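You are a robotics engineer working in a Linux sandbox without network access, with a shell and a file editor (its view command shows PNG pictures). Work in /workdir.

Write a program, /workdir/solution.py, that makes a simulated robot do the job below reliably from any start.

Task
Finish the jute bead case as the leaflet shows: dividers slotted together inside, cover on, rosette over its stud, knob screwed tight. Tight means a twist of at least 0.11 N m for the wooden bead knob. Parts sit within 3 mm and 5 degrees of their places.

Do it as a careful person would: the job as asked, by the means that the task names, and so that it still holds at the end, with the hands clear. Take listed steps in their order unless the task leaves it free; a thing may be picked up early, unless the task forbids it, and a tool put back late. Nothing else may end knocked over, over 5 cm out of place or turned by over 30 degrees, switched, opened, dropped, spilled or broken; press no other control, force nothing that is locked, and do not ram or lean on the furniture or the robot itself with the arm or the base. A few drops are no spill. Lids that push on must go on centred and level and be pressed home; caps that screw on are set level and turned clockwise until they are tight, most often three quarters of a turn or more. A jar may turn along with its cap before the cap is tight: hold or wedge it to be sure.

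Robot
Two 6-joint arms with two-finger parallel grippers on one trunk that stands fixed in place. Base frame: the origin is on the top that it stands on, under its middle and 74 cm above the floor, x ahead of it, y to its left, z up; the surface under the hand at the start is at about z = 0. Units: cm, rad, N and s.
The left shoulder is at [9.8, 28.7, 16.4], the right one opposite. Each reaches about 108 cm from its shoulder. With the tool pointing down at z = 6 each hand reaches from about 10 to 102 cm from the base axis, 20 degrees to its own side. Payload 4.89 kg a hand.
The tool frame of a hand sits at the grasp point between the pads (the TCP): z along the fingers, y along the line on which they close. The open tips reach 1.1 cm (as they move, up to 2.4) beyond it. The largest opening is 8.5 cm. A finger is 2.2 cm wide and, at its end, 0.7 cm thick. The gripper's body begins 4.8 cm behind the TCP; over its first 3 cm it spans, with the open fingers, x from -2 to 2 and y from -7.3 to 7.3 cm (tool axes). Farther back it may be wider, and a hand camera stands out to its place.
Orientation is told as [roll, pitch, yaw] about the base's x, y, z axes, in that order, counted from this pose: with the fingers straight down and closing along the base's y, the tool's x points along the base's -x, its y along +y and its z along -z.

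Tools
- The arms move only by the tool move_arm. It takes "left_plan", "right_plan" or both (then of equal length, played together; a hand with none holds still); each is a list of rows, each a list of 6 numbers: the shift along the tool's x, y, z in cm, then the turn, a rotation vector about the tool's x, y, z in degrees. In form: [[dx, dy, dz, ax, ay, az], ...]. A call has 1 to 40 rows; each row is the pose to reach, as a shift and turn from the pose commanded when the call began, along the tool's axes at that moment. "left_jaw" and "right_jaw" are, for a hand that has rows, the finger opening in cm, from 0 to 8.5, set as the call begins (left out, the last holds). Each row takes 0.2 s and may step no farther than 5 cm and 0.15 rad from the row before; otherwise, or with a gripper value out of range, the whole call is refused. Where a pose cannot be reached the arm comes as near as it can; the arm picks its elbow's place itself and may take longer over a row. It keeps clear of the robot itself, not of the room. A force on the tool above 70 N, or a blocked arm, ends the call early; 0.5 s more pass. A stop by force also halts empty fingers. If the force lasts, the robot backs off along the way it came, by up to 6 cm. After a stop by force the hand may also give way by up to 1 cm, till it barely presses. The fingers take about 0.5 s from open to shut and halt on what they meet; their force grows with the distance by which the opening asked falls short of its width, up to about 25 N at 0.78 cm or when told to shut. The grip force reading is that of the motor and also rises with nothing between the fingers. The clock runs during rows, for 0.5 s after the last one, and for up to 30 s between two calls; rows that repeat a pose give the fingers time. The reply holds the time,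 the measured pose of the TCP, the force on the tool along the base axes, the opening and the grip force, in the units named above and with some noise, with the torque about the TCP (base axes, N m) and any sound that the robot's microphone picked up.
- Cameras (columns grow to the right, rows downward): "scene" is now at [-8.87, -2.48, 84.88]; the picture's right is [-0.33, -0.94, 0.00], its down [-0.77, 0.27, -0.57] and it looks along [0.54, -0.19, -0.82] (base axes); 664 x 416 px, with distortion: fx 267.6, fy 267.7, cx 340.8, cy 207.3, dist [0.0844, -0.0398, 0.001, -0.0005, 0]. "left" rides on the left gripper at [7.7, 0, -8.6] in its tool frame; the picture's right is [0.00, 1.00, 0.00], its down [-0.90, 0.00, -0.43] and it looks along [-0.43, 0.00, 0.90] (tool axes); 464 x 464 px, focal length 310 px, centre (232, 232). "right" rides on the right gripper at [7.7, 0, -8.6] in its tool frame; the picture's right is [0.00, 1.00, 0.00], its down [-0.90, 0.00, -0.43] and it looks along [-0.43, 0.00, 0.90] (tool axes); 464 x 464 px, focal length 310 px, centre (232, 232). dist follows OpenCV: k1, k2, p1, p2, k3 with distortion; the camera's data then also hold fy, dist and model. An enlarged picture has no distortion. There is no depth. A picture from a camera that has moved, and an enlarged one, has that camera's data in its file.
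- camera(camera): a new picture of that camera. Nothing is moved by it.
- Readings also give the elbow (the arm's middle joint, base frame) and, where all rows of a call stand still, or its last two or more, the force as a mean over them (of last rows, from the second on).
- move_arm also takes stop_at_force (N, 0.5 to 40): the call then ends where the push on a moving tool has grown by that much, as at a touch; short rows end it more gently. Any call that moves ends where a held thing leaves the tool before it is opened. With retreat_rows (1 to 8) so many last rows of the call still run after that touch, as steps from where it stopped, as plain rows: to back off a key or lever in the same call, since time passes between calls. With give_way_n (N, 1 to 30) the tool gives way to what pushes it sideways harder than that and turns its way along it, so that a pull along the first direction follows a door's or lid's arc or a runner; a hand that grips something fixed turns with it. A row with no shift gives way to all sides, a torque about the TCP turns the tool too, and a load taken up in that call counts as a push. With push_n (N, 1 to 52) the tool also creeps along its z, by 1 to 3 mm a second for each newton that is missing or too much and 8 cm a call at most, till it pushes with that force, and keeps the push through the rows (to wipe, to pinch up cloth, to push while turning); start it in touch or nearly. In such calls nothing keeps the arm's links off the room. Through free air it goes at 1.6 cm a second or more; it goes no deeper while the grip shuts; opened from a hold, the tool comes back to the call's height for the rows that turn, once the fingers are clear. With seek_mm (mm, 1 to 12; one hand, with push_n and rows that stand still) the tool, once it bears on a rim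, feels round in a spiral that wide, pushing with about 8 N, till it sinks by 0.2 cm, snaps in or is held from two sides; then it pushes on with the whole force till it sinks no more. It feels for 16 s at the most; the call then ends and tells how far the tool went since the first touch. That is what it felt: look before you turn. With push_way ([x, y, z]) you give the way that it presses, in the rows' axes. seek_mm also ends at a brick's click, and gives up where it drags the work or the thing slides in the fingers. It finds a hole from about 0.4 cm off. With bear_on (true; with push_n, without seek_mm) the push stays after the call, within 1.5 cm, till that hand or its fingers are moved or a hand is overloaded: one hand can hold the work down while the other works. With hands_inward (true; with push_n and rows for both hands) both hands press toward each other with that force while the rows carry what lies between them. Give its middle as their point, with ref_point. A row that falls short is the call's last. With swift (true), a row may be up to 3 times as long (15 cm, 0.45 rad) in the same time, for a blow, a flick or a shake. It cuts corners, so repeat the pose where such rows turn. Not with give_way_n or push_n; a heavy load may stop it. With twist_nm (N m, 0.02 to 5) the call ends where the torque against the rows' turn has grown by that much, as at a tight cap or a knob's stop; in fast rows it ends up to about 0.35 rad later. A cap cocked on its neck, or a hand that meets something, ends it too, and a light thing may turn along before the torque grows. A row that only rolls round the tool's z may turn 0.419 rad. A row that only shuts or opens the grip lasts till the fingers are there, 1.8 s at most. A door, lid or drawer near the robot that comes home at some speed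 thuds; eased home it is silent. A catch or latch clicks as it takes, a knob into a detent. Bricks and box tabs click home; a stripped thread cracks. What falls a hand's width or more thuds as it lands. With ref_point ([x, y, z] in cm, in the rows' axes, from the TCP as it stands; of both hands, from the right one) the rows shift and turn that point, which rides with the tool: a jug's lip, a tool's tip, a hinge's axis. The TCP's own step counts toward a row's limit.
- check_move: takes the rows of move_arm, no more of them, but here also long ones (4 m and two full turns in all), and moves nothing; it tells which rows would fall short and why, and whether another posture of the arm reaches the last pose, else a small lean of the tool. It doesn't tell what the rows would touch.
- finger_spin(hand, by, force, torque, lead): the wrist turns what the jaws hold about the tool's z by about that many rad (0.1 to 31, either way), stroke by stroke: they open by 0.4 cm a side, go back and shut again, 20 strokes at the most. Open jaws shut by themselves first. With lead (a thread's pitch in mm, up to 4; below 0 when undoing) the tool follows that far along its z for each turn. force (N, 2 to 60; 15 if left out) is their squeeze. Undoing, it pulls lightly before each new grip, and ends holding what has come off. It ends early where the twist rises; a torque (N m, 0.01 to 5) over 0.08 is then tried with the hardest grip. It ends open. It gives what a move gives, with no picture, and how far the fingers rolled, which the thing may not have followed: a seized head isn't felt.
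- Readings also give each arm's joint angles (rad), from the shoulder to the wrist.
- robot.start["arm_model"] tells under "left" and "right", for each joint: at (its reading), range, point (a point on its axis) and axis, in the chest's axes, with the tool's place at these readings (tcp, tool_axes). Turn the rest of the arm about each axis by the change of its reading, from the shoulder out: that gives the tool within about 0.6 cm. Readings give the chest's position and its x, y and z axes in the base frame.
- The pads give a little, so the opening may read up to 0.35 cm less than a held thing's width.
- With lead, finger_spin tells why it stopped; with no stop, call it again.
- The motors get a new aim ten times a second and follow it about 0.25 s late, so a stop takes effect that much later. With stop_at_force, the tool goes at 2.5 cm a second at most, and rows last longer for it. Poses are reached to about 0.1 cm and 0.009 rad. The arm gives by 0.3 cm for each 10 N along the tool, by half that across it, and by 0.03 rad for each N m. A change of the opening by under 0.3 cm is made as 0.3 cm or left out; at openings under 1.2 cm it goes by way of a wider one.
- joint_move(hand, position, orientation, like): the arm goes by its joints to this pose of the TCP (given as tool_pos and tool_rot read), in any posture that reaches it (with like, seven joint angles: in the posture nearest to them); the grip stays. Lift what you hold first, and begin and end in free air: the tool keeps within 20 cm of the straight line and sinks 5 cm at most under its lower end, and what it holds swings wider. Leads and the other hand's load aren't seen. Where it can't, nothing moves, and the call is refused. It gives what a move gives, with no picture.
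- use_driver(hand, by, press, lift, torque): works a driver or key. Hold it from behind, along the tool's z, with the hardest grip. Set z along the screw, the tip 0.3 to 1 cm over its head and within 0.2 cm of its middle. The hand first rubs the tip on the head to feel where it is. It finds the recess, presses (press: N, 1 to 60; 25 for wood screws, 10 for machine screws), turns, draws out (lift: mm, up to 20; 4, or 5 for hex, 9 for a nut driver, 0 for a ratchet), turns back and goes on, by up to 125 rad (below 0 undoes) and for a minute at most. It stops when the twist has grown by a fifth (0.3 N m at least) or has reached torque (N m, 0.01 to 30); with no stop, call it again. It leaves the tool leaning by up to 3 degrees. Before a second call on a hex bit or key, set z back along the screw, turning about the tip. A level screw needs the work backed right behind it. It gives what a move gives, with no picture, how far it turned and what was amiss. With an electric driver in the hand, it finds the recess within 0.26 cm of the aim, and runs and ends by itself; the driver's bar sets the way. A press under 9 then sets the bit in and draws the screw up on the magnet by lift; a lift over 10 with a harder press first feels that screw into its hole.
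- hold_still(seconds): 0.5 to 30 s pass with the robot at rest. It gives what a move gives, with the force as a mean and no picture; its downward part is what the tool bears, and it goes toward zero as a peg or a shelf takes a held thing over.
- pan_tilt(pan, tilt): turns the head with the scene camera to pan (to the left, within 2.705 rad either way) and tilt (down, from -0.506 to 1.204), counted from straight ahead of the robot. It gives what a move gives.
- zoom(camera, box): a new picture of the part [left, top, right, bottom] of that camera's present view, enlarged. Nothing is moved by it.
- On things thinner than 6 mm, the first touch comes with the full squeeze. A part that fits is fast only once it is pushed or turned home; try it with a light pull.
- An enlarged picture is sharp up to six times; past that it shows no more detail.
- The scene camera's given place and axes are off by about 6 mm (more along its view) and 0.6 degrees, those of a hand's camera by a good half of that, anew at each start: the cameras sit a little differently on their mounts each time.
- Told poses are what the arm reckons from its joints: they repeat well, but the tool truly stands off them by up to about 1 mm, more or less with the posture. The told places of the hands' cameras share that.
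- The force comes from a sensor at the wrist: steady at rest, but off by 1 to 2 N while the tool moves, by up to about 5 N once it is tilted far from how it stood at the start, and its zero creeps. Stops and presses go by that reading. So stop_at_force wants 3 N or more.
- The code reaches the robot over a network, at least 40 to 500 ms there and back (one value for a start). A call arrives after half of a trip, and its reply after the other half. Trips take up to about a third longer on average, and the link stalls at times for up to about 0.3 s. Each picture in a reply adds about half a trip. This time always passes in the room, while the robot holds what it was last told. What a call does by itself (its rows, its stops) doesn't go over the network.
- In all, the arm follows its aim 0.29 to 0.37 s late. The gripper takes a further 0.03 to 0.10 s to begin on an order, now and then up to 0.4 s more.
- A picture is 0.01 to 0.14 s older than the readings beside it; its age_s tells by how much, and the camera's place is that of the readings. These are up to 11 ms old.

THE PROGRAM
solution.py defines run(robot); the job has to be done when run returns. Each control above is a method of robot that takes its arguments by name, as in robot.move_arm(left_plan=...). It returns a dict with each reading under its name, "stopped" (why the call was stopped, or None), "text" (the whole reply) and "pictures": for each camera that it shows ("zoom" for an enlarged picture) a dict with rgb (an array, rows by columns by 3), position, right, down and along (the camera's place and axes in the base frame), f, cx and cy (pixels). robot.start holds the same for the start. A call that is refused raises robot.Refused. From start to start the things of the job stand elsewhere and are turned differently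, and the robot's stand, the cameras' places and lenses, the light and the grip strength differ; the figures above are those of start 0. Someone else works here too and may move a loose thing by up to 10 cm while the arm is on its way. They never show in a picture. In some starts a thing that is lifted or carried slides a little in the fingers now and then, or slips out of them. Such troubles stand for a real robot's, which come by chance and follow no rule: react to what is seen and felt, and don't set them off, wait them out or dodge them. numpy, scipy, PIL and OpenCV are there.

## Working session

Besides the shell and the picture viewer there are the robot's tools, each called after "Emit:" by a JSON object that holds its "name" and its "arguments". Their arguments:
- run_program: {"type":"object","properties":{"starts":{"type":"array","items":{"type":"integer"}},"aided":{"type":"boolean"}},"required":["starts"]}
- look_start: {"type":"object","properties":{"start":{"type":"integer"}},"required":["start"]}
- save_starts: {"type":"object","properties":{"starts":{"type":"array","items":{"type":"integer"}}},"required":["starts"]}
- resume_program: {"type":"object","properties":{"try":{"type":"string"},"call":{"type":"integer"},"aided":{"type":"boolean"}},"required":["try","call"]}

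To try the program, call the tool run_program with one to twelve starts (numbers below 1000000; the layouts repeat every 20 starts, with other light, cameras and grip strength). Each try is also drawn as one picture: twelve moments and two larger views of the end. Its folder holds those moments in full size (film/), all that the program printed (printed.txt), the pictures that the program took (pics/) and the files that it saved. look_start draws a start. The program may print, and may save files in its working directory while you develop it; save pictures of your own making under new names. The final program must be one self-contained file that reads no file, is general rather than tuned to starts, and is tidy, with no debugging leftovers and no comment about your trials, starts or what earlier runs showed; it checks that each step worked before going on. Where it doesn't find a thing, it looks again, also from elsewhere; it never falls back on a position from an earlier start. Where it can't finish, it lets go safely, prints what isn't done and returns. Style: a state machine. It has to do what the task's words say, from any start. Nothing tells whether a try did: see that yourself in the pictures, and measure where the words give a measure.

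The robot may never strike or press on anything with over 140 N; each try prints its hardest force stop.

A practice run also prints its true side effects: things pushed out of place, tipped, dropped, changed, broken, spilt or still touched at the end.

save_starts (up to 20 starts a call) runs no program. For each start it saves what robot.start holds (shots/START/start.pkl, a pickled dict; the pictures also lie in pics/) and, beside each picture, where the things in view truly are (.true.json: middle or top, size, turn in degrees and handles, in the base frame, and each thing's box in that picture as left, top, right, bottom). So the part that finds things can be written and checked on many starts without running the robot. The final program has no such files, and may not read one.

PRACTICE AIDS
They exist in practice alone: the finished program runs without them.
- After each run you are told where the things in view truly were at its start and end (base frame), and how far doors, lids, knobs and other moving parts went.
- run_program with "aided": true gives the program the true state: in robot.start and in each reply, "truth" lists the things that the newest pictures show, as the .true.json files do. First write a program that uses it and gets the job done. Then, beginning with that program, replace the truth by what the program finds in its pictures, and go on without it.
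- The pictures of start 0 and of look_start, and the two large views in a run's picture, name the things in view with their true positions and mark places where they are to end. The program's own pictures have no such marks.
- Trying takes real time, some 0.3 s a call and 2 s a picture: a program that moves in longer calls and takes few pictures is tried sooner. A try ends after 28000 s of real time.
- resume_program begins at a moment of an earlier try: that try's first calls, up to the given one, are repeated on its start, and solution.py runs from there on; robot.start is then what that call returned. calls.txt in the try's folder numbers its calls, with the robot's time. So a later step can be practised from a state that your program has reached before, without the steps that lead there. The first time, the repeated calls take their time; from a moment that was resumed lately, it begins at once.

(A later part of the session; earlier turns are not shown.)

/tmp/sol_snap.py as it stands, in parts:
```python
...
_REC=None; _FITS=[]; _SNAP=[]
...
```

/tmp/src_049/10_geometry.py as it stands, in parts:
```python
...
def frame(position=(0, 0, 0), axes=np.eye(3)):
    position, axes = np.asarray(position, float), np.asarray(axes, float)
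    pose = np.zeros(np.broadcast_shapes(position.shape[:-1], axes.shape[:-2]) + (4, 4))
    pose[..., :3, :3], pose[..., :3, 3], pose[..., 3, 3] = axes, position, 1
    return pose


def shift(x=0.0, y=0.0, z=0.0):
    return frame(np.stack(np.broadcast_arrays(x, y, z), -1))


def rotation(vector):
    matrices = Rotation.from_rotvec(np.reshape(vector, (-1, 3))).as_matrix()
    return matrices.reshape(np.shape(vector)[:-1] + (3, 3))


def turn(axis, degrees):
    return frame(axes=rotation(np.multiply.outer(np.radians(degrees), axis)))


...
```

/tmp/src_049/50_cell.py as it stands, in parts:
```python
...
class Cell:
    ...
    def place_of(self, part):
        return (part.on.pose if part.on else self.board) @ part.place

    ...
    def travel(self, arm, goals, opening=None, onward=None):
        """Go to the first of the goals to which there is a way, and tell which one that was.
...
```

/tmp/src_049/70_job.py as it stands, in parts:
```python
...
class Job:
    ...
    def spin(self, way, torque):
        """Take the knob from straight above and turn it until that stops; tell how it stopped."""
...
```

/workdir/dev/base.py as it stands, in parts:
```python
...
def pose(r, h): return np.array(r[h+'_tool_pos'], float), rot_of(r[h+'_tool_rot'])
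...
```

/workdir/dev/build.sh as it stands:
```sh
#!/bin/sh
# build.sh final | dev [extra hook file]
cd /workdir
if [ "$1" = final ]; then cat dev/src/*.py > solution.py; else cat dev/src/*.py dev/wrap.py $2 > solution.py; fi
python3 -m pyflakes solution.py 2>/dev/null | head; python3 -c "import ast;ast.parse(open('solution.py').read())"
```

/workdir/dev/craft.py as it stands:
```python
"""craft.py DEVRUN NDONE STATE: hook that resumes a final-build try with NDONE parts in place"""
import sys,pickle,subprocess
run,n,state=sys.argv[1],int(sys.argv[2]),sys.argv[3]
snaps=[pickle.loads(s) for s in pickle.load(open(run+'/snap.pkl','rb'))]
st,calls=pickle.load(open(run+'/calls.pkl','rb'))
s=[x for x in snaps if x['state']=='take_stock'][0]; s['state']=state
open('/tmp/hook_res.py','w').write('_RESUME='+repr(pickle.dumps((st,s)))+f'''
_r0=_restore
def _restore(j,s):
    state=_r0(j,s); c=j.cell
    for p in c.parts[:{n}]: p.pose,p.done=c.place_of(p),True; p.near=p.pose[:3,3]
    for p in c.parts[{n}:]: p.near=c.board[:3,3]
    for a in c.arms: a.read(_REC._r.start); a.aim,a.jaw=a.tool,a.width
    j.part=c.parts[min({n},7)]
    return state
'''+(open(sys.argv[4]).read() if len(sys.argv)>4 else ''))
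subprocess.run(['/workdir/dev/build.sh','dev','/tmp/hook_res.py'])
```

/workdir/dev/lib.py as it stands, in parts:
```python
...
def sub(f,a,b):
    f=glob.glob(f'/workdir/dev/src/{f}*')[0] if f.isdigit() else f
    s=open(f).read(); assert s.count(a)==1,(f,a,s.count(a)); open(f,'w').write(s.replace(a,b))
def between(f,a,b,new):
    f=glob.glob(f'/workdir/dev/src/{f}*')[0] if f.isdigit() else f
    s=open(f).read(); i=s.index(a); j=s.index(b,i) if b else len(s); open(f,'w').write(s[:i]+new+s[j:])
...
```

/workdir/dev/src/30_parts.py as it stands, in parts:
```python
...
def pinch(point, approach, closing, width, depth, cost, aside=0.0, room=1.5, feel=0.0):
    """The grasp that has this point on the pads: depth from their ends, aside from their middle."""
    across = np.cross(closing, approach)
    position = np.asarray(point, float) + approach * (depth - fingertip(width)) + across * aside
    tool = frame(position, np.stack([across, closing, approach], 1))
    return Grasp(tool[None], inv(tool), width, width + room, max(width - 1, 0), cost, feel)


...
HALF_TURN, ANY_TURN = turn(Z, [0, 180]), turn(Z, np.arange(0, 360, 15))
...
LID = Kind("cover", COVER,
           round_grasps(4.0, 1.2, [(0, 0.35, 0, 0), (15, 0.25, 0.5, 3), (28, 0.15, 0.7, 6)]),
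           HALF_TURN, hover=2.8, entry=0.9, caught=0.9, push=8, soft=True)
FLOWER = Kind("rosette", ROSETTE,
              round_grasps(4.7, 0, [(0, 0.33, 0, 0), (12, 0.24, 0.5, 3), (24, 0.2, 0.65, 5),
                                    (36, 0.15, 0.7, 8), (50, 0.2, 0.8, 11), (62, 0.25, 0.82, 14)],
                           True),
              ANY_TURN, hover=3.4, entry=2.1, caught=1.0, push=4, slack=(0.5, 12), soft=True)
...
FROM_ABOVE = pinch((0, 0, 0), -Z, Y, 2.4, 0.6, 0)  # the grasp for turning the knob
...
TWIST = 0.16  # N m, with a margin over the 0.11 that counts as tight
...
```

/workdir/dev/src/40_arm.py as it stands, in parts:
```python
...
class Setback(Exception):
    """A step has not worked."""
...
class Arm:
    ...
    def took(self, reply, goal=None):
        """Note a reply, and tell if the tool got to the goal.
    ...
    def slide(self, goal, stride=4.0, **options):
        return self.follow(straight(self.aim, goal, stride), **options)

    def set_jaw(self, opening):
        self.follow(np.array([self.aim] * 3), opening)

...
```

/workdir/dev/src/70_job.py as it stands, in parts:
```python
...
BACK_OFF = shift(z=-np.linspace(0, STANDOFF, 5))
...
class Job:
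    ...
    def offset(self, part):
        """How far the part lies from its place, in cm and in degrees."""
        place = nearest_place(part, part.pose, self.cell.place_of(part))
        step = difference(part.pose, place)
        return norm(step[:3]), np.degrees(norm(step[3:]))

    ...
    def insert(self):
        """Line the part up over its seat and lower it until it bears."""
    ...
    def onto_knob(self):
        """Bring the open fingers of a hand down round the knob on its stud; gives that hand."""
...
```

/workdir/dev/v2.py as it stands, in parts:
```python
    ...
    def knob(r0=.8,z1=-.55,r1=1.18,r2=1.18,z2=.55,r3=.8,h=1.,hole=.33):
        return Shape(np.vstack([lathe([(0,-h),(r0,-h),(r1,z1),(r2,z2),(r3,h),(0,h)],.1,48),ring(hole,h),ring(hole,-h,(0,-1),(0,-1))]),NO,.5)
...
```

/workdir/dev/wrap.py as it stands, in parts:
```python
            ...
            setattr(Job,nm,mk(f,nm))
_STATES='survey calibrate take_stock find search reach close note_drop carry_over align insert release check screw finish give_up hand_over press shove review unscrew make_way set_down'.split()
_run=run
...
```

```bash
cd /workdir && cat > /tmp/e.py <<'E'
import sys; sys.path.insert(0,'dev')
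from lib import sub,between
sub('70','''        cell, part = self.cell, self.part
        centre = np.append(cell.place_of(part)[:2, 3], part.pose[2, 3])
''','''        cell, knob = self.cell, self.cell.knob
        centre = np.append(cell.place_of(knob)[:2, 3], knob.pose[2, 3])
''')
sub('50','''        self.cover = next(part for part in self.parts if part.kind is LID)
''','''        *_, self.cover, _, self.knob = self.parts
''')
sub('70','''        later = cell.parts[cell.parts.index(part):]
''','''        if part.kind is FLOWER and cell.knob.done and distance < 1.5:
            return self.centre
        later = cell.parts[cell.parts.index(part):]
''')
sub('70','''    def screw(self):''','''    def centre(self):
        """Loosen the knob, and pinch a rosette that has jammed off centre back toward it."""
        cell, part = self.cell, self.part
        arm = self.onto_knob()
        arm.set_jaw(FROM_ABOVE.closed)
        arm.slide(arm.aim @ turn(Z, -170))
        arm.set_jaw(FROM_ABOVE.opening)
        arm.slide(shift(z=4) @ arm.aim, 2.0)
        cell.knob.done = False
        place = cell.place_of(part)[:3, 3]
        x, y, _ = part.pose[:3, 3] - place
        tools = frame(place, rotation(Z * np.arctan2(y, x))) @ RIM_TO_KNOB.tool @ HALF_TURN
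        index = cell.travel(arm, tools @ BACK_OFF[-1], RIM_TO_KNOB.opening, tools)
        if index is None:
            raise Setback("the hand found no way to the rosette's rim")
        arm.slide(tools[index], 0.4, stop_at_force=4)
        arm.set_jaw(RIM_TO_KNOB.width - 0.3)
        arm.set_jaw(RIM_TO_KNOB.opening)
        arm.slide(arm.aim @ BACK_OFF[-1], 2.0)
        return self.review

    def screw(self):''')
sub('30','''PITCH = 0.1
''','''RIM_TO_KNOB = pinch((0.55, 0, 0.8), *turn(Y, 16)[:3, [2, 0]].T * [[-1], [1]], 4.05, 0.6, 0, room=2.5)
PITCH = 0.1
''')
E
python3 /tmp/e.py; cat > /tmp/hook_lim.py <<'E'
def _onstate(j,nm):
    if len(_REC.calls)>130: return lambda: None
E
python3 dev/craft.py runs/058_start99 8 review /tmp/hook_lim.py
```

```text
(no output)
```

Emit:
{"name": "resume_program", "arguments": {"try": "runs/049_start99", "call": 318, "aided": true}}

```text
start 99: the program ran to its end; ended at 1305 s after 129 calls; force stops 0; side effects: none; picture: runs/064_start99/film.png
truly, at the start (base frame, cm): long card divider middle [32.5, 14.0, 2.8], turned 0.0 degrees; long card divider middle [32.5, 19.5, 2.8], turned 0.0 degrees; short card divider middle [32.5, 25.0, 2.8], turned 0.0 degrees; short card divider middle [32.5, 30.5, 2.8], turned 0.0 degrees; short card divider middle [32.5, 36.0, 2.8], turned 0.0 degrees; bead case cover middle [36.0, -20.2, 3.2], turned -105.0 degrees; pierced rosette middle [9.8, -27.1, 0.5], turned 133.0 degrees; wooden bead knob middle [44.6, -32.6, 1.4], turned 165.0 degrees; bead case leaflet middle [56.4, 1.3, 13.3], turned -86.0 degrees; jute bead case middle [32.5, 0.5, 3.5], turned -90.0 degrees; project board middle [32.5, 0.5, 1.4], turned -90.0 degrees
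truly, at the end (base frame, cm): long card divider middle [30.9, 0.5, 3.3], turned -90.0 degrees; short card divider middle [32.6, -3.3, 3.3], turned 1.0 degrees; short card divider middle [32.6, 0.5, 3.3], turned 1.0 degrees; bead case cover middle [33.2, 1.0, 8.4], turned -82.0 degrees; pierced rosette middle [32.5, 0.6, 9.0], turned 58.0 degrees; wooden bead knob middle [33.2, 0.9, 10.5], turned -41.0 degrees; jute bead case middle [32.6, 0.6, 3.5], turned -90.0 degrees; project board middle [32.5, 0.6, 1.4], turned -90.0 degrees; bead case leaflet middle [56.4, 1.3, 13.3], turned -86.0 degrees
setbacks 13 | Not done: rosette, knob.
```

```bash
cd /workdir && grep -v "review cover" runs/064_start99/log.txt | cut -c1-180 | sed 's/ cpu=.*//' | head -40
```

```text
[review] knob #0 t=0
   #4 f2 review rosette x2 sup 0.24 st 0.32 [4 5]/[37 37] UNSEEN sc -11 [32.5   0.49  8.36] tilt 0.1 yaw 89.9  ERR [0.7  0.19 0.06] true tilt 0 yaw 52
   #10 f3 spot [47, 39, 35, 12, -3, -4] rosette x2 sup 1.39 st 0.00 [36 38]/[47 55] sc 48 [31.71  0.34  8.51] tilt 0.9 yaw 90.9  ERR [-0.09  0.04  0.21] true tilt 0 yaw 52
Setback: the rosette has left its place
[find] rosette #10 t=752.2
   #14 f4 spot [44, 36, 28] rosette x2 sup 1.31 st 0.00 [38 33]/[57 47] sc 45 [31.7   0.35  8.51] tilt 0.8 yaw -0.5  ERR [-0.1   0.05  0.21] true tilt 0 yaw 52
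   #20 move_arm left [32.51, 0.53, 11.63] F [-0.2, 1.7, -0.2] w 2.31  left hand out of reach, approached as far as the arm can: row 7 (row 7: joint 6 at its end (1 is at the should
Setback: the hand found no way to the rosette's rim
[find] rosette #22 t=774.2
   #28 f5 spot [38, 32, 23, 17, 6, 1] rosette x2 sup 1.31 st 0.00 [32 29]/[47 43] sc 38 [31.93  0.21  8.46] tilt 2.4 yaw 76.5  ERR [0.03 0.01 0.06] true tilt 0 yaw 50
[reach] rosette #28 t=784.6
[close] rosette #32 t=829.0
   #33 f6 close rosette x1 sup 1.36 st 0.00 [29]/[42] sc 17 [31.94  0.21  8.46] tilt 2.4 yaw 113.0  ERR [0.04 0.01 0.06] true tilt 0 yaw 50
[carry_over] rosette #37 t=837.2
[align] rosette #39 t=839.6
   #41 f7 measure stud x1 sup 0.00 st 0.00 [0]/[0] UNSEEN sc 0 [32.51  0.48  7.7 ] tilt 0.0 yaw 89.9  ERR [-1.59  2.68 -3.3 ] true tilt 2 yaw -83
   #41 f8 measure rosette x1 sup 0.71 st 0.25 [36]/[97] sc 10 [33.42 -2.64 11.79] tilt 0.9 yaw 120.4  ERR [ 0.12 -0.04  0.19] true tilt 2 yaw 58
   #41 f9 measure rosette x1 sup 0.74 st 0.25 [37]/[96] sc 11 [33.44 -2.64 11.82] tilt 1.1 yaw 120.5  ERR [ 0.14 -0.04  0.22] true tilt 2 yaw 58
[insert] rosette #41 t=841.9
   #43 move_arm right [32.9, -0.72, 10.71] F [-0.5, 3.3, -3.5] w 4.65 stopped in row 16 (right hand): the force on the tool changed by as much as was asked; the commanded pose now 
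[release] rosette #43 t=849.2
[check] rosette #45 t=852.6
   #47 f10 check rosette x2 sup 1.23 st 0.13 [33 21]/[44 41] sc 28 [32.56  0.54  9.26] tilt 0.2 yaw 120.4  ERR [ 0.06 -0.06  0.26] true tilt 1 yaw 58
   #47 f11 check rosette x2 sup 0.78 st 0.08 [17 13]/[41 32] sc 8 [32.43  0.7   8.58] tilt 0.2 yaw 120.4  ERR [-0.07  0.1  -0.42] true tilt 1 yaw 58
Setback: the rosette is not seen in its place
[find] rosette #47 t=852.6
   #55 f12 spot [32, 11, 3, 3, 2, 1] rosette x2 sup 1.43 st 0.03 [26 26]/[36 34] sc 33 [32.54  0.54  9.17] tilt 3.9 yaw 131.2  ERR [ 0.04 -0.06  0.17] true tilt 1 yaw 58
[reach] rosette #55 t=871.1
[shove] rosette #57 t=879.6
Setback: no hand can get at the rosette
[find] rosette #57 t=879.6
   #63 f13 spot [33, 10, 3, 2, 1, 1] rosette x2 sup 1.42 st 0.03 [26 26]/[36 35] sc 33 [32.56  0.54  9.14] tilt 4.2 yaw 85.0  ERR [ 0.06 -0.06  0.14] true tilt 1 yaw 58
[reach] rosette #63 t=918.4
[shove] rosette #65 t=926.6
Setback: no hand can get at the rosette
[find] rosette #65 t=926.6
   #71 f14 spot [29, 12, 7, 3, 2, 1] rosette x2 sup 1.33 st 0.06 [25 24]/[35 36] sc 30 [32.56  0.61  9.09] tilt 5.1 yaw 84.0  ERR [0.06 0.01 0.09] true tilt 1 yaw 58
[reach] rosette #71 t=965.9
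[shove] rosette #73 t=974.4
Setback: no hand can get at the rosette
```

```bash
cd /workdir && cat > /tmp/e.py <<'E'
import sys; sys.path.insert(0,'dev')
from lib import sub,between
between('40','''    def spin(self, way, torque):''','''    @property
    def load''','''    def spin(self, turns, torque):
        """Turn the knob on, or off below 0; gives the turns made, and what stopped them."""
        reply = self.robot.finger_spin(hand=self.side, by=2 * np.pi * turns, force=15,
                                       torque=torque, lead=np.copysign(10 * PITCH, turns))
        self.took(reply)
        return abs(reply["fingers rolled"]) / (2 * np.pi), reply["stopped"] or ""

''')
sub('70','arm.spin(-1, 3 * TWIST)','arm.spin(-4, 3 * TWIST)')
sub('70','arm.spin(1, TWIST)','arm.spin(4, TWIST)')
sub('70','''        if part.kind is FLOWER and cell.knob.done and distance < 1.5:
''','''        capped = cell.knob.pose is not None and self.offset(cell.knob)[0] < 1
        if part.kind is FLOWER and capped and distance < 1.5:
''')
sub('70','''        arm.set_jaw(FROM_ABOVE.closed)
        arm.slide(arm.aim @ turn(Z, -170))
        arm.set_jaw(FROM_ABOVE.opening)
        arm.slide(shift(z=4) @ arm.aim, 2.0)
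        cell.knob.done = False
''','''        start, cell.knob.done = arm.aim, False
        arm.spin(-0.5, 3 * TWIST)
        arm.slide(frame(start[:3, 3], arm.aim[:3, :3]), 0.2, stop_at_force=4)
        arm.set_jaw(FROM_ABOVE.opening)
        arm.slide(shift(z=4) @ start, 2.0)
''')
E
python3 /tmp/e.py; sed -i 's/unscrew make_way/unscrew centre make_way/' dev/wrap.py; sed -i 's/>130/>70/' /tmp/hook_lim.py; sed -n '/def judge/,/def make_way/p' dev/src/70_job.py
python3 dev/craft.py runs/058_start99 8 review /tmp/hook_lim.py
```

```text
    def judge(self):
        """Decide what is left to do with a part that has just been seen."""
        cell, part = self.cell, self.part
        for twin in cell.twins(part):
            if norm((cell.place_of(twin) - part.pose)[:2, 3]) < 1:
                part.place, twin.place = twin.place, part.place
        distance, angle = self.offset(part)
        if part is not self.due:
            part.done = distance < 1
            take_off = self.unscrew if part.kind is BEAD else self.reach
            return take_off if part.done else self.next_part
        if part.kind is BEAD:
            return self.screw if distance < BEAD.thread + 0.3 and angle < 15 else self.reach
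        if self.in_place(part):
            return self.tick_off
        if self.engaged(part) and self.presses[part] < 3:
            return self.press
        capped = cell.knob.pose is not None and self.offset(cell.knob)[0] < 1
        if part.kind is FLOWER and capped and distance < 1.5:
            return self.centre
        later = cell.parts[cell.parts.index(part):]
        return self.make_way if any(each.on and each.done for each in later) else self.reach

    def make_way(self):
```

Emit:
{"name": "resume_program", "arguments": {"try": "runs/049_start99", "call": 318, "aided": true}}

```text
start 99: the program ran to its end; ended at 889 s after 71 calls; force stops 0; side effects: none; picture: runs/065_start99/film.png
truly, at the start (base frame, cm): long card divider middle [32.5, 14.0, 2.8], turned 0.0 degrees; long card divider middle [32.5, 19.5, 2.8], turned 0.0 degrees; short card divider middle [32.5, 25.0, 2.8], turned 0.0 degrees; short card divider middle [32.5, 30.5, 2.8], turned 0.0 degrees; short card divider middle [32.5, 36.0, 2.8], turned 0.0 degrees; bead case cover middle [36.0, -20.2, 3.2], turned -105.0 degrees; pierced rosette middle [9.8, -27.1, 0.5], turned 133.0 degrees; wooden bead knob middle [44.6, -32.6, 1.4], turned 165.0 degrees; bead case leaflet middle [56.4, 1.3, 13.3], turned -86.0 degrees; jute bead case middle [32.5, 0.5, 3.5], turned -90.0 degrees; project board middle [32.5, 0.5, 1.4], turned -90.0 degrees
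truly, at the end (base frame, cm): bead case cover middle [32.5, 0.7, 7.7], turned -90.0 degrees; pierced rosette middle [31.8, 0.4, 8.4], turned 50.0 degrees; wooden bead knob middle [32.5, 0.7, 9.8], turned -12.0 degrees; jute bead case middle [32.5, 0.7, 3.5], turned -90.0 degrees; project board middle [32.6, 0.7, 1.4], turned -90.0 degrees; bead case leaflet middle [56.4, 1.3, 13.3], turned -86.0 degrees
setbacks 2 | [find] cover #71 t=889.0 cpu=27
```

```bash
cd /workdir && grep -v "review cover" runs/065_start99/log.txt | cut -c1-180 | sed 's/ cpu=.*//' | head -30
```

```text
[review] knob #0 t=0
   #4 f2 review rosette x2 sup 0.24 st 0.32 [3 6]/[37 37] UNSEEN sc -10 [32.5   0.48  8.37] tilt 0.0 yaw 89.9  ERR [0.7  0.18 0.07] true tilt 0 yaw 52
   #10 f3 spot [47, 39, 35, 11, -2, -4] rosette x2 sup 1.35 st 0.00 [35 39]/[47 58] sc 47 [31.71  0.34  8.53] tilt 0.9 yaw -0.3  ERR [-0.09  0.04  0.23] true tilt 0 yaw 52
Setback: the rosette has left its place
[find] rosette #10 t=753.9
   #16 f4 spot [45, 39, 35] rosette x2 sup 1.39 st 0.00 [37 34]/[51 46] sc 46 [31.73  0.35  8.5 ] tilt 2.4 yaw 37.6  ERR [-0.07  0.05  0.2 ] true tilt 0 yaw 52
[centre] rosette #16 t=761.5
   #20 finger_spin left [32.44, 0.58, 11.71] F [-0.5, -0.2, -0.5] w 3.6  fingers rolled: -3.142 | strokes: 3
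[review] rosette #29 t=813.3
   #39 f7 spot [97, 34, 29, 24, 18, 10] cover x2 sup 0.98 st 0.00 [ 92 109]/[177 201] sc 97 [33.22  0.64  8.16] tilt 5.6 yaw 91.6  ERR [-0.08 -0.06  0.06] true tilt 4 yaw -88
Setback: the cover has left its place
[find] cover #39 t=828.5
   #43 f8 spot [99, 84, 83, 79, 78, 36] cover x2 sup 1.00 st 0.00 [106  97]/[201 175] sc 99 [33.2   0.64  8.14] tilt 5.7 yaw 91.5  ERR [-0.1  -0.06  0.04] true tilt 4 yaw -88
[reach] cover #43 t=834.0
[shove] cover #43 t=834.0
[review] cover #49 t=851.8
   #55 f9 review jute x2 sup 0.44 st 0.00 [51 23]/[136 100] UNSEEN sc 17 [32.63  0.44  3.5 ] tilt 0.0 yaw 90.4  ERR [ 0.13 -0.26  0.  ] true tilt 0 yaw -90
[find] cover #55 t=859.1
[search] cover #55 t=859.1
   #59 f10 spot [93, 56, 28, 27, 22, 18] cover x2 sup 1.04 st 0.00 [ 81 104]/[143 185] sc 94 [32.8   0.73  8.1 ] tilt 5.2 yaw 90.7  ERR [-0.    0.03 -0.  ] true tilt 4 yaw -89
[reach] cover #59 t=864.5
[shove] cover #59 t=864.5
[review] cover #65 t=881.6
   #71 f11 review jute x2 sup 0.46 st 0.00 [45 31]/[136 101] UNSEEN sc 18 [32.98  0.47  3.52] tilt 0.0 yaw 89.7  ERR [ 0.48 -0.23  0.02] true tilt 0 yaw -90
[find] cover #71 t=889.0
```

```bash
cd /workdir && cat dev/build.sh && wc -l dev/src/* && cat dev/src/70_job.py
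```

```text
#!/bin/sh
# build.sh final | dev [extra hook file]
cd /workdir
if [ "$1" = final ]; then cat dev/src/*.py > solution.py; else cat dev/src/*.py dev/wrap.py $2 > solution.py; fi
python3 -m pyflakes solution.py 2>/dev/null | head; python3 -c "import ast;ast.parse(open('solution.py').read())"
   127 dev/src/10_geometry.py
   388 dev/src/20_vision.py
   299 dev/src/30_parts.py
   222 dev/src/40_arm.py
   234 dev/src/50_cell.py
   196 dev/src/60_search.py
   689 dev/src/70_job.py
  2155 total

# ---------------------------------------------------------------------- the state machine

STANDOFF = 5.0  # from where a grasp is checked and approached
BACK_OFF = shift(z=-np.linspace(0, STANDOFF, 5))
STEEPEST = 65  # degrees that a hand may lean
MEETING_POINTS = shift(*combos((22, 28, 34), (0,), (14, 20)))  # where a part may change hands
SETBACKS_PER_PART = 12


class Job:
    """Each state is a method that returns the next state."""

    def __init__(self, robot):
        self.robot, self.cell = robot, Cell(robot)
        self.part = self.arm = self.grasp = self.goal = None
        self.eyes, self.fumbles = [], 0  # the side views and the setbacks in the present grasp
        self.setbacks, self.presses = Counter(), Counter()

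    def run(self):
        state = self.survey
        while state:
            try:
                state = state()
            except (Setback, self.robot.Refused) as trouble:
                state = self.after(trouble)

    def after(self, trouble):
        """The state in which to go on after a setback."""
        print(f"Setback: {trouble}")
        self.setbacks[self.part] += 1
        if isinstance(trouble, Dropped):
            return self.note_drop
        if self.spent:
            return self.give_up
        if not self.part:
            return self.survey
        if self.holder:
            self.fumbles += 1
            return self.next_part if self.fumbles < 3 else self.set_down
        return self.review if self.part.done else self.find

    @property
    def spent(self):
        return self.setbacks[self.part] > SETBACKS_PER_PART

    @property
    def holder(self):
        return next((arm for arm in self.cell.arms if arm.part), None)

    @property
    def due(self):
        """The first part that is not in its place."""
        return next((part for part in self.cell.parts if not part.done), None)

    # ---- getting to know the table

    def overview(self, arm, x, y):
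        """A picture from high up."""
        goals = tool_pose((x, y, 36), np.array([0, 30, -30]), 5)
        if self.cell.travel(arm, goals[self.cell.gaps(arm, goals, alone=True) > 1]) is None:
            raise Setback(f"the {arm.side} arm found no way to a place over the table")
        return self.cell.shoot(arm)

    def survey(self):
        """Find the case and the leaflet from above."""
        cell, attempt = self.cell, self.setbacks[None]
        cell.board = cell.leaflet = None
        for arm in cell.arms:
            arm.slide(shift(z=max(37 - arm.aim[2, 3], 0)) @ arm.aim, jaw=8.5)
        x, y = 36 + 5 * (-1) ** attempt * (attempt > 0), 19 + 4 * (attempt % 3)
        shots = [self.overview(arm, x, np.copysign(y, arm.base[1])) for arm in cell.arms]
        grid = level_poses(np.arange(18, 46), np.arange(-20, 21), 0, range(0, 180, 6))
        case = max((best_level(CASE, [shot], grid, 0.45)[0] for shot in shots),
                   key=lambda fit: fit.score)
        grid = level_poses(np.arange(36, 62, 1.2), np.arange(-36, 37, 1.2), 0, range(-24, 25, 3))
        leaflet = best_level(LEAFLET, shots, grid, 0.6)[0]
        if case.support < 0.5:
            raise Setback("the case was not found")
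        racked = [sum(scores(replace(part.kind.shape, colour=()), shots, pose[None], 0.4)[0]
                      for part, pose in zip(cell.parts, self.racked(board)))
                  for board in case.pose @ HALF_TURN]
        cell.board = case.pose @ HALF_TURN[np.argmax(racked)]
        cell.leaflet = leaflet.pose if leaflet.support > 0.4 else None
        return self.calibrate

    @staticmethod
    def racked(board):
        return board @ shift(np.array(RACKS), 0, BOARD_TOP + 1.9) @ turn(Z, 90)

    def calibrate(self):
        """Look at the case's rim from several sides with each hand's camera."""
        cell, boards = self.cell, []
        middle = cell.board[:3, 3] + Z * RIM
        for arm in cell.arms[::-1]:
            cell.park(cell.other(arm))
            inward, shots, arm.cast = -np.sign(arm.base[1]), [], 0.0
            for yaw, pitch, distance in ((90, -5, 24), (0, 10, 20), (-90, 15, 22), (-20, -15, 26)):
                tools = tool_pose((0, 0, 0), inward * yaw + np.array([0, 20, -20]), pitch)
                cameras = tools @ arm.lens
                rays = cameras[:, :3, :3] @ unit(np.array([0, -0.15, 1]))
                tools[:, :3, 3] = middle - distance * rays - cameras[:, :3, 3]
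                if cell.travel(arm, tools[cell.gaps(arm, tools) > 1.5]) is not None:
                    shots.append(cell.shoot(arm).expect(NO_BOXES))
            arm.mount, board = calibrate(shots, cell.board)
            shots = [shot.expect(cell.things()) for shot in mounted(shots, arm.mount)]
            arm.cast = colour_cast(shots, board)
            boards.append(board)
        if norm(difference(*boards)[:3]) > 0.3:
            raise Setback("the two cameras disagree on where the case is")
        cell.board = nudged(boards[0], difference(*boards) / 2)
        return self.take_stock

    def take_stock(self):
        """Note roughly where every part lies, so that the hands keep clear of it."""
        cell = self.cell
        for part, pose in zip(cell.parts, self.racked(cell.board)):
            part.pose = pose
        beside = carry(cell.board, np.array([(-26, 0, 2)]))
        points = beside + ring(12, 0, count=8)[:, :3]
        shots = self.views(None, points, 40, 44, 2)
        for part in cell.parts[len(RACKS):]:
            fits = self.spot(part, shots)
            part.pose = fits[0].pose if fits and fits[0].seen else None
            part.near = beside[0]
        return self.next_part

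    def next_part(self):
        if self.holder:
            self.part = self.holder.part
            return self.carry_over if self.part is self.due else self.set_down
        self.part = self.due
        return self.finish if self.spent or not self.part else self.find

    def review(self):
        """Follow the board if it has slid, and make sure that what is on top is still there."""
        cell = self.cell
        shape, pose = (COVER, cell.cover.pose) if cell.cover.done else (CASE, cell.board)
        shots = cell.views(shape.landmarks(pose), 12, 25, 2, [cell.cover])
        fit = fit_near(shape, shots, pose, leeway((1, 1, 0.03), (0.05, 0.05, 3)), 2000)
        if fit.support > 0.8 and norm(shape.landmarks(fit.pose) - shape.landmarks(pose)) > 0.7:
            cell.slide_board(fit.pose @ inv(pose))
        shots = [self.registered(shot) for shot in shots]
        for part in cell.parts:
            if part.done and part.kind not in DIVIDERS:
                showing = [shot.expect(cell.things([part])) for shot in shots]
                if not (fit_near(part.kind.shape, showing, part.pose, leeway(0.1, 1), 200).seen
                        or self.examine(part, part.pose) and self.in_place(part)):
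                    self.part, part.done = part, False
                    raise Setback(f"the {part.kind.name} has left its place")
        return self.next_part

    # ---- finding a part

    def spot(self, part, shots, guess=None):
        """Where the part may lie, going by these shots; the best fit comes first."""
        shape = part.kind.shape
        if not shape.sides:
            seeds = [round_poses(shape, shots)]
        else:
            seeds = [flat_poses(shape, shots) if guess is None else NO_BOXES]
        if guess is not None:
            seeds.append(scatter(guess, leeway(0.4, 4), 600))
        elif part.kind is LID:
            grid = level_poses(np.arange(15, 52), np.arange(-55, 56), BOARD_TOP + 0.7,
                               range(0, 180, 6))
            grid = grid[np.any([shot.sees(grid[:, :3, 3] + Z) for shot in shots], 0)]
            seeds.append(np.reshape([fit.pose for fit in best_level(shape, shots, grid, 0.45)],
                                    (-1, 4, 4)))
        return resting_fits(self.cell, part, shots, np.concatenate(seeds))

    def views(self, part, points, radius, distance, count, face=None, earlier=()):
        """The earlier shots and enough new ones, registered."""
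        eyes = [shot.eye for shot in earlier]
        shots = self.cell.views(points, radius, distance, count - len(eyes), [part], face, eyes)
        return [*earlier, *map(self.registered, shots)]

    def registered(self, shot):
        """The shot, with its camera's pose corrected by the case while its rim is bare."""
        if not self.cell.cover.done and self.part is not self.cell.cover:
            register(shot, CASE, self.cell.board)
        return shot

    def examine(self, part, guess):
        """Look closely at where the part may be, and again while in doubt; tell if it is there."""
        shape, shots = part.kind.shape, []
        for _ in range(3):
            shots = self.views(part, shape.landmarks(guess), shape.radius + 2.5,
                               17 + 0.6 * shape.radius, max(len(shots) + 1, 2),
                               part.kind.face(guess), shots)
            fits = self.spot(part, shots, guess) if len(shots) > 1 else []
            if not fits or fits[0].support < 0.5:
                return False
            best, moved = fits[0], norm((fits[0].pose - guess)[:3, 3]) > 2
            guess, shots = best.pose, [] if moved else shots
            confirmed = best.seen and np.sum(best.found > 10) > 1 and not moved
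            if confirmed and best.support > 0.85:
                break
        if confirmed and part.kind in DIVIDERS:
            part.pose = grounded(self.cell, part, shots, guess)
        elif confirmed:
            part.pose = spun_level(guess) if part.on else guess
        return confirmed

    def find(self):
        """Make sure of the part where it was last seen."""
        part = self.part
        if part.pose is None:
            return self.search
        if self.examine(part, part.pose):
            return self.judge
        part.near, part.pose = part.pose[:3, 3], None
        return self.search

    def search(self):
        """Look round where the part was last, and then over the rest of the table."""
        cell, part = self.cell, self.part
        for place in map(cell.place_of, [part, *cell.twins(part)]):
            if norm(place[:2, 3] - part.near[:2]) < 2.5 and self.examine(part, place):
                return self.judge
        grid = sorted(itertools.product((20, 40), range(-44, 45, 22)),
                      key=lambda spot: norm(spot - part.near[:2]))
        for x, y in [part.near[:2], *grid]:
            points = (x, y, 3) + ring(7, 0, count=8)[:, :3]
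            shots = self.views(part, points, 16, 30, 3)
            for fit in self.spot(part, shots)[:2]:
                if fit.support > 0.5 and fit.stained < 0.5 and self.examine(part, fit.pose):
                    return self.judge
        raise Setback(f"the {part.kind.name} was not found")

    def offset(self, part):
        """How far the part lies from its place, in cm and in degrees."""
        place = nearest_place(part, part.pose, self.cell.place_of(part))
        step = difference(part.pose, place)
        return norm(step[:3]), np.degrees(norm(step[3:]))

    def in_place(self, part):
        return all(np.less(self.offset(part), part.kind.slack))

    def judge(self):
        """Decide what is left to do with a part that has just been seen."""
        cell, part = self.cell, self.part
        for twin in cell.twins(part):
            if norm((cell.place_of(twin) - part.pose)[:2, 3]) < 1:
                part.place, twin.place = twin.place, part.place
        distance, angle = self.offset(part)
        if part is not self.due:
            part.done = distance < 1
            take_off = self.unscrew if part.kind is BEAD else self.reach
            return take_off if part.done else self.next_part
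        if part.kind is BEAD:
            return self.screw if distance < BEAD.thread + 0.3 and angle < 15 else self.reach
        if self.in_place(part):
            return self.tick_off
        if self.engaged(part) and self.presses[part] < 3:
            return self.press
        capped = cell.knob.pose is not None and self.offset(cell.knob)[0] < 1
        if part.kind is FLOWER and capped and distance < 1.5:
            return self.centre
        later = cell.parts[cell.parts.index(part):]
        return self.make_way if any(each.on and each.done for each in later) else self.reach

    def make_way(self):
        """Turn to the last part that was put on, which has to come off for an earlier one."""
        for part in self.cell.parts:
            if part.done:
                self.part, part.pose = part, self.cell.place_of(part)
        return self.find

    def engaged(self, part):
        """Whether the part is a divider that stands partly in its place."""
        local = inv(nearest_place(part, part.pose, self.cell.place_of(part))) @ part.pose
        return (part.kind in DIVIDERS and all(np.abs(local[:3, 3]) < (0.8, 0.25, part.kind.caught))
                and degrees_between(local[:3, 1], Y) < 7 and degrees_between(local[:3, 0], X) < 25)

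    def tick_off(self):
        part = self.part
        distance, angle = self.offset(part)
        print(f"The {part.kind.name} is seen {10 * distance:.1f} mm and {angle:.1f} degrees "
              "from its place.")
        part.pose, part.done = nearest_place(part, part.pose, self.cell.place_of(part)), True
        return self.next_part if self.due else self.review

    # ---- taking a part

    def placings(self, arm, grip, grasp):
        """Tool poses that put the part in its place when held so, the easiest first."""
        cell, part = self.cell, self.part
        tools = shift(z=part.kind.thread) @ cell.place_of(part) @ part.kind.symmetries @ inv(grip)
        tools = tools[lean_of(tools) < STEEPEST]
        hand = np.concatenate([gripper_boxes(grasp.width), gripper_boxes(grasp.opening)])
        for height in (0, part.kind.hover):
            tools = tools[cell.gaps(arm, shift(z=height) @ tools, hand, [part], True) > 0.1]
        turning = norm(difference(arm.aim, tools)[:, 3:], axis=1)
        return tools[np.argsort(arm.strain(tools) + turning / 2 + 4 * arm.crossing(tools))]

    def handovers(self, giver, grip, held):
        """Ways to pass the part on: where it is held out, and the other hand's grasp of it."""
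        cell, part, taker = self.cell, self.part, self.cell.other(giver)
        hand, grasps = gripper_boxes(held.opening), part.kind.grasps
        in_the_way = np.concatenate(inv(grip) @ BACK_OFF[:, None] @ hand)
< truncated lines 316-395 >
...de(shift(z=0.12) @ arm.aim)
                rise = max(behind[2] + fingertip(0) - arm.aim[2, 3], 0)
                arm.slide(shift(z=rise) @ stroke @ arm.aim, 0.2, stop_at_force=4)
                arm.slide(frame(5 * Z - way) @ arm.aim, 2.0)
                part.pose, part.near = None, middle
                self.setbacks[part] += 1
                return self.review
        raise Setback(f"no hand can get at the {part.kind.name}")

    def approach(self, arm, pose, grasps):
        """Go to just short of one of the grasps; tell if there was a way."""
        if not grasps:
            return False
        tools = pose @ np.array([grasp.tool for grasp in grasps])
        index = self.cell.travel(arm, tools @ BACK_OFF[-1], grasps[0].opening, tools)
        if index is not None:
            self.arm, self.grasp = arm, grasps[index]
        return index is not None

    def close(self):
        """Make sure that the part is still there, take it, and lift it clear."""
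        cell, part, arm, grasp, giver = self.cell, self.part, self.arm, self.grasp, self.holder
        shape, name = part.kind.shape, part.kind.name
        guess = giver.load if giver else part.pose
        shots = [cell.shoot(each, guess[:3, 3], shape.radius + 1, [part])
                 for each in (arm, giver) if each]
        for shot in shots if giver else ():
            shot.squeeze = giver.squeeze()
        play = leeway(0.3, 5) if giver else leeway((0.2, 0.2, 0.04), (0.7, 0.7, 1.5))
        fit = fit_near(shape, shots, guess, play, 1500)
        if not fit.seen:
            raise Setback(f"the {name} is no longer where it was seen")
        goal = fit.pose @ grasp.tool
        arm.slide(goal @ shift(z=-3), jaw=grasp.opening)
        arm.slide(goal @ shift(z=grasp.feel), 0.35, stop_at_force=4)
        reached = (inv(arm.tool) @ goal)[2, 3] < 0.4
        if reached:
            for pose in fit.pose @ grasp.way[1:]:
                arm.slide(pose, 0.15, stop_at_force=8)
            arm.set_jaw(grasp.closed)
        least = 0.09 if part.kind.soft else 0.3 * (grasp.width - grasp.closed)
        if not reached or not least < arm.width - grasp.closed < 1.4:
            arm.set_jaw(grasp.opening)
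            arm.slide(arm.aim @ BACK_OFF[-1])
            raise Setback(f"the fingers did not get hold of the {name}")
        goal = fit.pose @ grasp.way[-1]
        pose = goal @ shift(y=(inv(goal) @ arm.tool)[1, 3]) @ grasp.grip
        if giver:
            giver.let_go()
        arm.take_up(part, pose, grasp)
        self.eyes, self.fumbles = [], 0
        if giver:
            giver.slide(giver.aim @ BACK_OFF[-1] @ BACK_OFF[-1])
            cell.park(giver)
        else:
            rise = max(LOW_THINGS - lowest(arm.tool @ arm.hand_boxes()), part.kind.entry + 1)
            arm.slide(shift(z=rise) @ arm.aim, 1.5)
        return self.next_part

    def hand_over(self):
        """Hold the part out, and bring the other hand to a grasp that lets it place the part."""
        cell, giver = self.cell, self.holder
        taker = cell.other(giver)
        for pose, grasp in itertools.islice(self.handovers(giver, giver.grip, giver.grasp), 4):
            cell.park(taker)
            if (cell.travel(giver, [pose @ inv(giver.grip)]) is not None
                    and self.approach(taker, giver.load, [grasp])):
                return self.close
        return self.set_down

    def note_drop(self):
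        """Draw back from where the part fell."""
        arm = self.holder
        self.part = arm.part
        self.part.near = arm.let_go()[:3, 3]
        arm.slide(shift(z=6) @ arm.aim, jaw=8.5)
        return self.give_up if self.spent else self.search

    def set_down(self):
        """Put the part on an open spot, as near the right way up as can be, to take it anew."""
        cell, arm = self.cell, self.holder
        part = self.part = arm.part
        self.setbacks[part] += 1
        boxes = arm.hand_boxes()
        arm.slide(shift(z=np.clip(12 - lowest(arm.tool @ boxes), 0, 4)) @ arm.aim, 1.5)
        tools = tool_pose((0, 0, 0), *combos(range(-180, 180, 30), range(-80, 81, 10)))
        centred = frame(-(tools @ arm.grip)[:, :3, 3]) @ tools
        raised = shift(z=2 - lowest(centred[:, None] @ boxes)) @ centred
        tools = np.concatenate(cell.open_spots(arm.tool[:3, 3])[:6, None] @ raised)
        tools = tools[cell.gaps(arm, tools, alone=True) > 1]
        poses = tools @ arm.grip
        tools = tools[np.argsort(part.kind.tilt(poses) / 10 + poses[:, 2, 3] + lean_of(tools) / 30
                                 + arm.strain(tools))]
        if cell.travel(arm, tools[:36:3]) is None:
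            raise Setback(f"there is no way to a spot for the {part.kind.name}")
        arm.slide(shift(z=-2.4) @ arm.aim, 0.4, stop_at_force=3)
        part.pose = arm.let_go()
        arm.slide(shift(z=2) @ arm.aim @ BACK_OFF[-1], 2.0)
        return self.review

    # ---- putting it in its place

    def carry_over(self):
        """Carry the part to just over its place; beside the stud, so that this stays in view."""
        cell, part, arm = self.cell, self.part, self.holder
        aside = part.kind.shape.radius + 0.8 if part.on else 0
        seats = self.placings(arm, arm.grip, arm.grasp)[:8]
        goals = [shift(*(-aside * unit(tool[:2, 0])), part.kind.hover) @ tool for tool in seats]
        if not goals or cell.travel(arm, goals, onward=seats) is None:
            return self.hand_over
        return self.align

    def measure(self):
        """See from both hands how the part is held; gives its place as the holder sees it."""
        cell, part, arm = self.cell, self.part, self.holder
        shape, flat = part.kind.shape, part.kind in DIVIDERS
        seat, base = (STUD, part.on.pose) if part.on else (CASE, cell.board)
        points = np.vstack([shape.landmarks(arm.load), seat.landmarks(base)])
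        middle = (points.min(0) + points.max(0)) / 2
        radius = norm(points - middle, axis=1).max() + 1
        eyes = [(arm.tool @ arm.lens)[:3, 3]] + self.eyes
        side = cell.look(cell.other(arm), points, radius, 26, eyes, 55, [part.on],
                         part.kind.face(arm.load) if flat else None)
        arm.follow(arm.aim[None])
        shots = [cell.shoot(arm, middle, radius, [part.on])] + ([side] if side else [])
        self.eyes.append(shots[-1].eye)

        for shot in shots:
            shot.expect(np.concatenate([arm.load @ shape.boxes, cell.things([part.on])]))
        fits = [fit_near(seat, shots[:1], base, leeway((0.15, 0.15, 0.03), (0.05, 0.05, 0.3)))]
        if fits[0].seen and part.kind is not LID:  # the cover hides the case from its own hand
            base = fits[0].pose
        fits += [register(shot, seat, base) for shot in shots[1:]]
        if part.on and all(fit.support < 0.4 for fit in fits) and fits[-1].expected[0] > 15:
            raise Setback("the stud is not where it was")

        for shot in shots:
            shot.expect(cell.things()).squeeze = arm.squeeze()
        turns = (1, 8, 1) if flat else (2, 20, 3) if part.on else (0.2, 0.25, 6)
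        play = leeway((0.5, 0.06, 0.5), turns, arm.tool[:3, :3])
        fit = max((fit_near(shape, shots, arm.load, scale * play, 2500) for scale in (1, 2.5)),
                  key=lambda fit: fit.score)
        if not fit.seen:
            raise Setback(f"the {part.kind.name} is not seen in the hand")
        arm.grip = inv(arm.tool) @ fit.pose
        return base @ part.place

    def align(self):
        """Measure the part in the hand, and work out the tool pose that seats it."""
        part, arm = self.part, self.holder
        place = self.measure()
        seat = shift(z=part.kind.thread) @ nearest_place(part, arm.load, place)
        self.goal = seat @ inv(arm.grip)
        room = self.cell.gaps(arm, self.goal[None], arm.hand_boxes(loaded=False), alone=True)[0]
        if norm(difference(arm.aim, self.goal)[3:]) > 0.17 or room < -0.1 and not part.on:
            raise Setback(f"the {part.kind.name} has shifted in the hand")
        return self.insert

    def insert(self):
        """Line the part up over its seat and lower it until it bears."""
        part, arm, kind = self.part, self.holder, self.part.kind
        above = shift(z=kind.hover) @ self.goal
        if norm(difference(arm.aim, above)[3:]) > 0.04:
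            arm.slide(shift(z=0.7) @ arm.aim)
        for _ in range(3):
            arm.slide(above, 1.5)
            if norm((arm.load - above @ arm.grip)[:2, 3]) < 0.06:
                break
        arm.slide(shift(z=-0.5) @ self.goal, 0.2 if part.on else 0.3, stop_at_force=kind.push)
        if part.on and arm.tool[2, 3] - self.goal[2, 3] > kind.caught:
            arm.follow(arm.aim[None], push_n=6, seek_mm=3, push_way=list(-arm.aim[2, :3]))
        height = arm.tool[2, 3] - self.goal[2, 3]
        if height > kind.caught:
            arm.slide(above, 1.0)
            raise Setback(f"the {kind.name} stuck {height:.1f} cm over its seat")
        return self.release

    def release(self):
        arm = self.arm = self.holder
        self.part.pose = arm.let_go()
        arm.slide(shift(z=2) @ arm.aim @ shift(z=-3), 2.0)
        return self.check

    def check(self):
        """Look from both hands at the part that has been let go."""
        cell, part = self.cell, self.part
        middle, radius = (part.pose, 4) if part.on else (cell.board @ shift(z=RIM), 10)
        shots = [self.registered(cell.shoot(arm, middle[:3, 3], radius, [part]))
                 for arm in cell.arms]
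        seat = shift(z=part.kind.thread) @ nearest_place(part, part.pose, cell.place_of(part))
        fit = max((fit_near(part.kind.shape, shots, guess, leeway(0.3, 3))
                   for guess in (part.pose, seat)), key=lambda fit: fit.score)
        if fit.seen:
            part.pose = fit.pose
        if not fit.seen or self.judge() not in (self.tick_off, self.screw):
            raise Setback(f"the {part.kind.name} is not seen in its place")
        return self.judge

    def press(self):
        """Push a divider that has stuck on its way in home, at its high end, with shut fingers."""
        cell, part = self.cell, self.part
        self.presses[part] += 1
        along = np.clip(30 * part.pose[2, 0], -1, 1) * (part.kind.shape.boxes[0, 0, 0] - 2)
        spot = shift(along, 0, 1.9 + fingertip(0))
        home = nearest_place(part, part.pose, cell.place_of(part)) @ spot
        touch = frame((part.pose @ spot)[:3, 3], home[:3, :3])
        goals = shift(z=2) @ touch @ turn(Z, [90, -90]) @ TOOL_DOWN
        for arm in cell.nearest_first(home[:3, 3]):
            goals = goals[np.argsort(arm.strain(goals))]
            if cell.travel(arm, goals, 0.0, shift(z=-2) @ goals) is not None:
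                above = arm.aim
                arm.slide(frame(home[:3, 3] - 0.3 * Z, above[:3, :3]), 0.3,
                          stop_at_force=4 + 4 * self.presses[part])
                arm.slide(shift(z=3) @ above, 2.0)
                arm.set_jaw(4.0)
                return self.check
        raise Setback(f"no hand can get over the {part.kind.name}")

    def onto_knob(self):
        """Bring the open fingers of a hand down round the knob on its stud; gives that hand."""
        cell, knob = self.cell, self.cell.knob
        centre = np.append(cell.place_of(knob)[:2, 3], knob.pose[2, 3])
        tool = frame(centre) @ FROM_ABOVE.tool
        for arm in cell.nearest_first(centre):
            cell.park(cell.other(arm))
            if cell.travel(arm, [shift(z=3) @ tool], FROM_ABOVE.opening, [tool]) is not None:
                arm.slide(tool, 0.4, stop_at_force=5)
                return arm
        raise Setback("no hand can get over the knob")

    def unscrew(self):
        """Take the knob off the stud.

        The loose cover can rise with the knob, which then feels free, so the turns are counted.
        """
        arm = self.onto_knob()
        start, risen = arm.aim, 0.0
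        for _ in range(16):
            turns, _ = arm.spin(-4, 3 * TWIST)
            risen += turns * PITCH
            if risen > BEAD.thread + PITCH:
                break
            arm.slide(shift(z=risen) @ start, 0.2, stop_at_force=4)
        holding = risen > BEAD.thread and arm.width < FROM_ABOVE.width + 0.2
        if holding:
            arm.take_up(self.part, arm.tool @ FROM_ABOVE.grip, FROM_ABOVE)
        else:
            arm.set_jaw(FROM_ABOVE.opening)
        arm.slide(shift(z=5) @ arm.aim, 0.5)
        if not holding:
            raise Setback("the knob did not come off")
        return self.set_down

    def centre(self):
        """Loosen the knob, and pinch a rosette that has jammed off centre back toward it."""
        cell, part = self.cell, self.part
        arm = self.onto_knob()
        start, cell.knob.done = arm.aim, False
        arm.spin(-0.5, 3 * TWIST)
        arm.slide(frame(start[:3, 3], arm.aim[:3, :3]), 0.2, stop_at_force=4)
        arm.set_jaw(FROM_ABOVE.opening)
        arm.slide(shift(z=4) @ start, 2.0)
        place = cell.place_of(part)[:3, 3]
        x, y, _ = part.pose[:3, 3] - place
        tools = frame(place, rotation(Z * np.arctan2(y, x))) @ RIM_TO_KNOB.tool @ HALF_TURN
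        index = cell.travel(arm, tools @ BACK_OFF[-1], RIM_TO_KNOB.opening, tools)
        if index is None:
            raise Setback("the hand found no way to the rosette's rim")
        arm.slide(tools[index], 0.4, stop_at_force=4)
        arm.set_jaw(RIM_TO_KNOB.width - 0.3)
        arm.set_jaw(RIM_TO_KNOB.opening)
        arm.slide(arm.aim @ BACK_OFF[-1], 2.0)
        return self.review

    def screw(self):
        """Turn the knob until it is tight, and see that it has gone all the way down."""
        cell, part, arm = self.cell, self.part, self.onto_knob()
        for _ in range(5):
            _, stop = arm.spin(4, TWIST)
            if stop:
                break
        arm.set_jaw(FROM_ABOVE.opening)
        arm.slide(shift(z=5) @ arm.aim, 2.0)
        if not (self.examine(part, cell.place_of(part)) and self.in_place(part)):
            raise Setback("the knob is not seen all the way down")
        if "rose to the torque" not in stop:
            raise Setback("the knob is not tight yet")
        print(f"The knob has been tightened to {TWIST} N m.")
        return self.tick_off

    # ---- ending

    def give_up(self):
        """Put down what is held, as long as that is possible."""
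        if self.holder and self.setbacks[self.part] < SETBACKS_PER_PART + 3:
            return self.set_down
        return self.finish

    def finish(self):
        """Draw both hands back, and tell how far the job has got."""
        left = ", ".join(part.kind.name for part in self.cell.parts if not part.done)
        print(f"Not done: {left}." if left else "The bead case is finished.")
        for arm in self.cell.arms * 2:
            with suppress(Setback, self.robot.Refused):
                self.cell.park(arm)


def run(robot):
    Job(robot).run()
```

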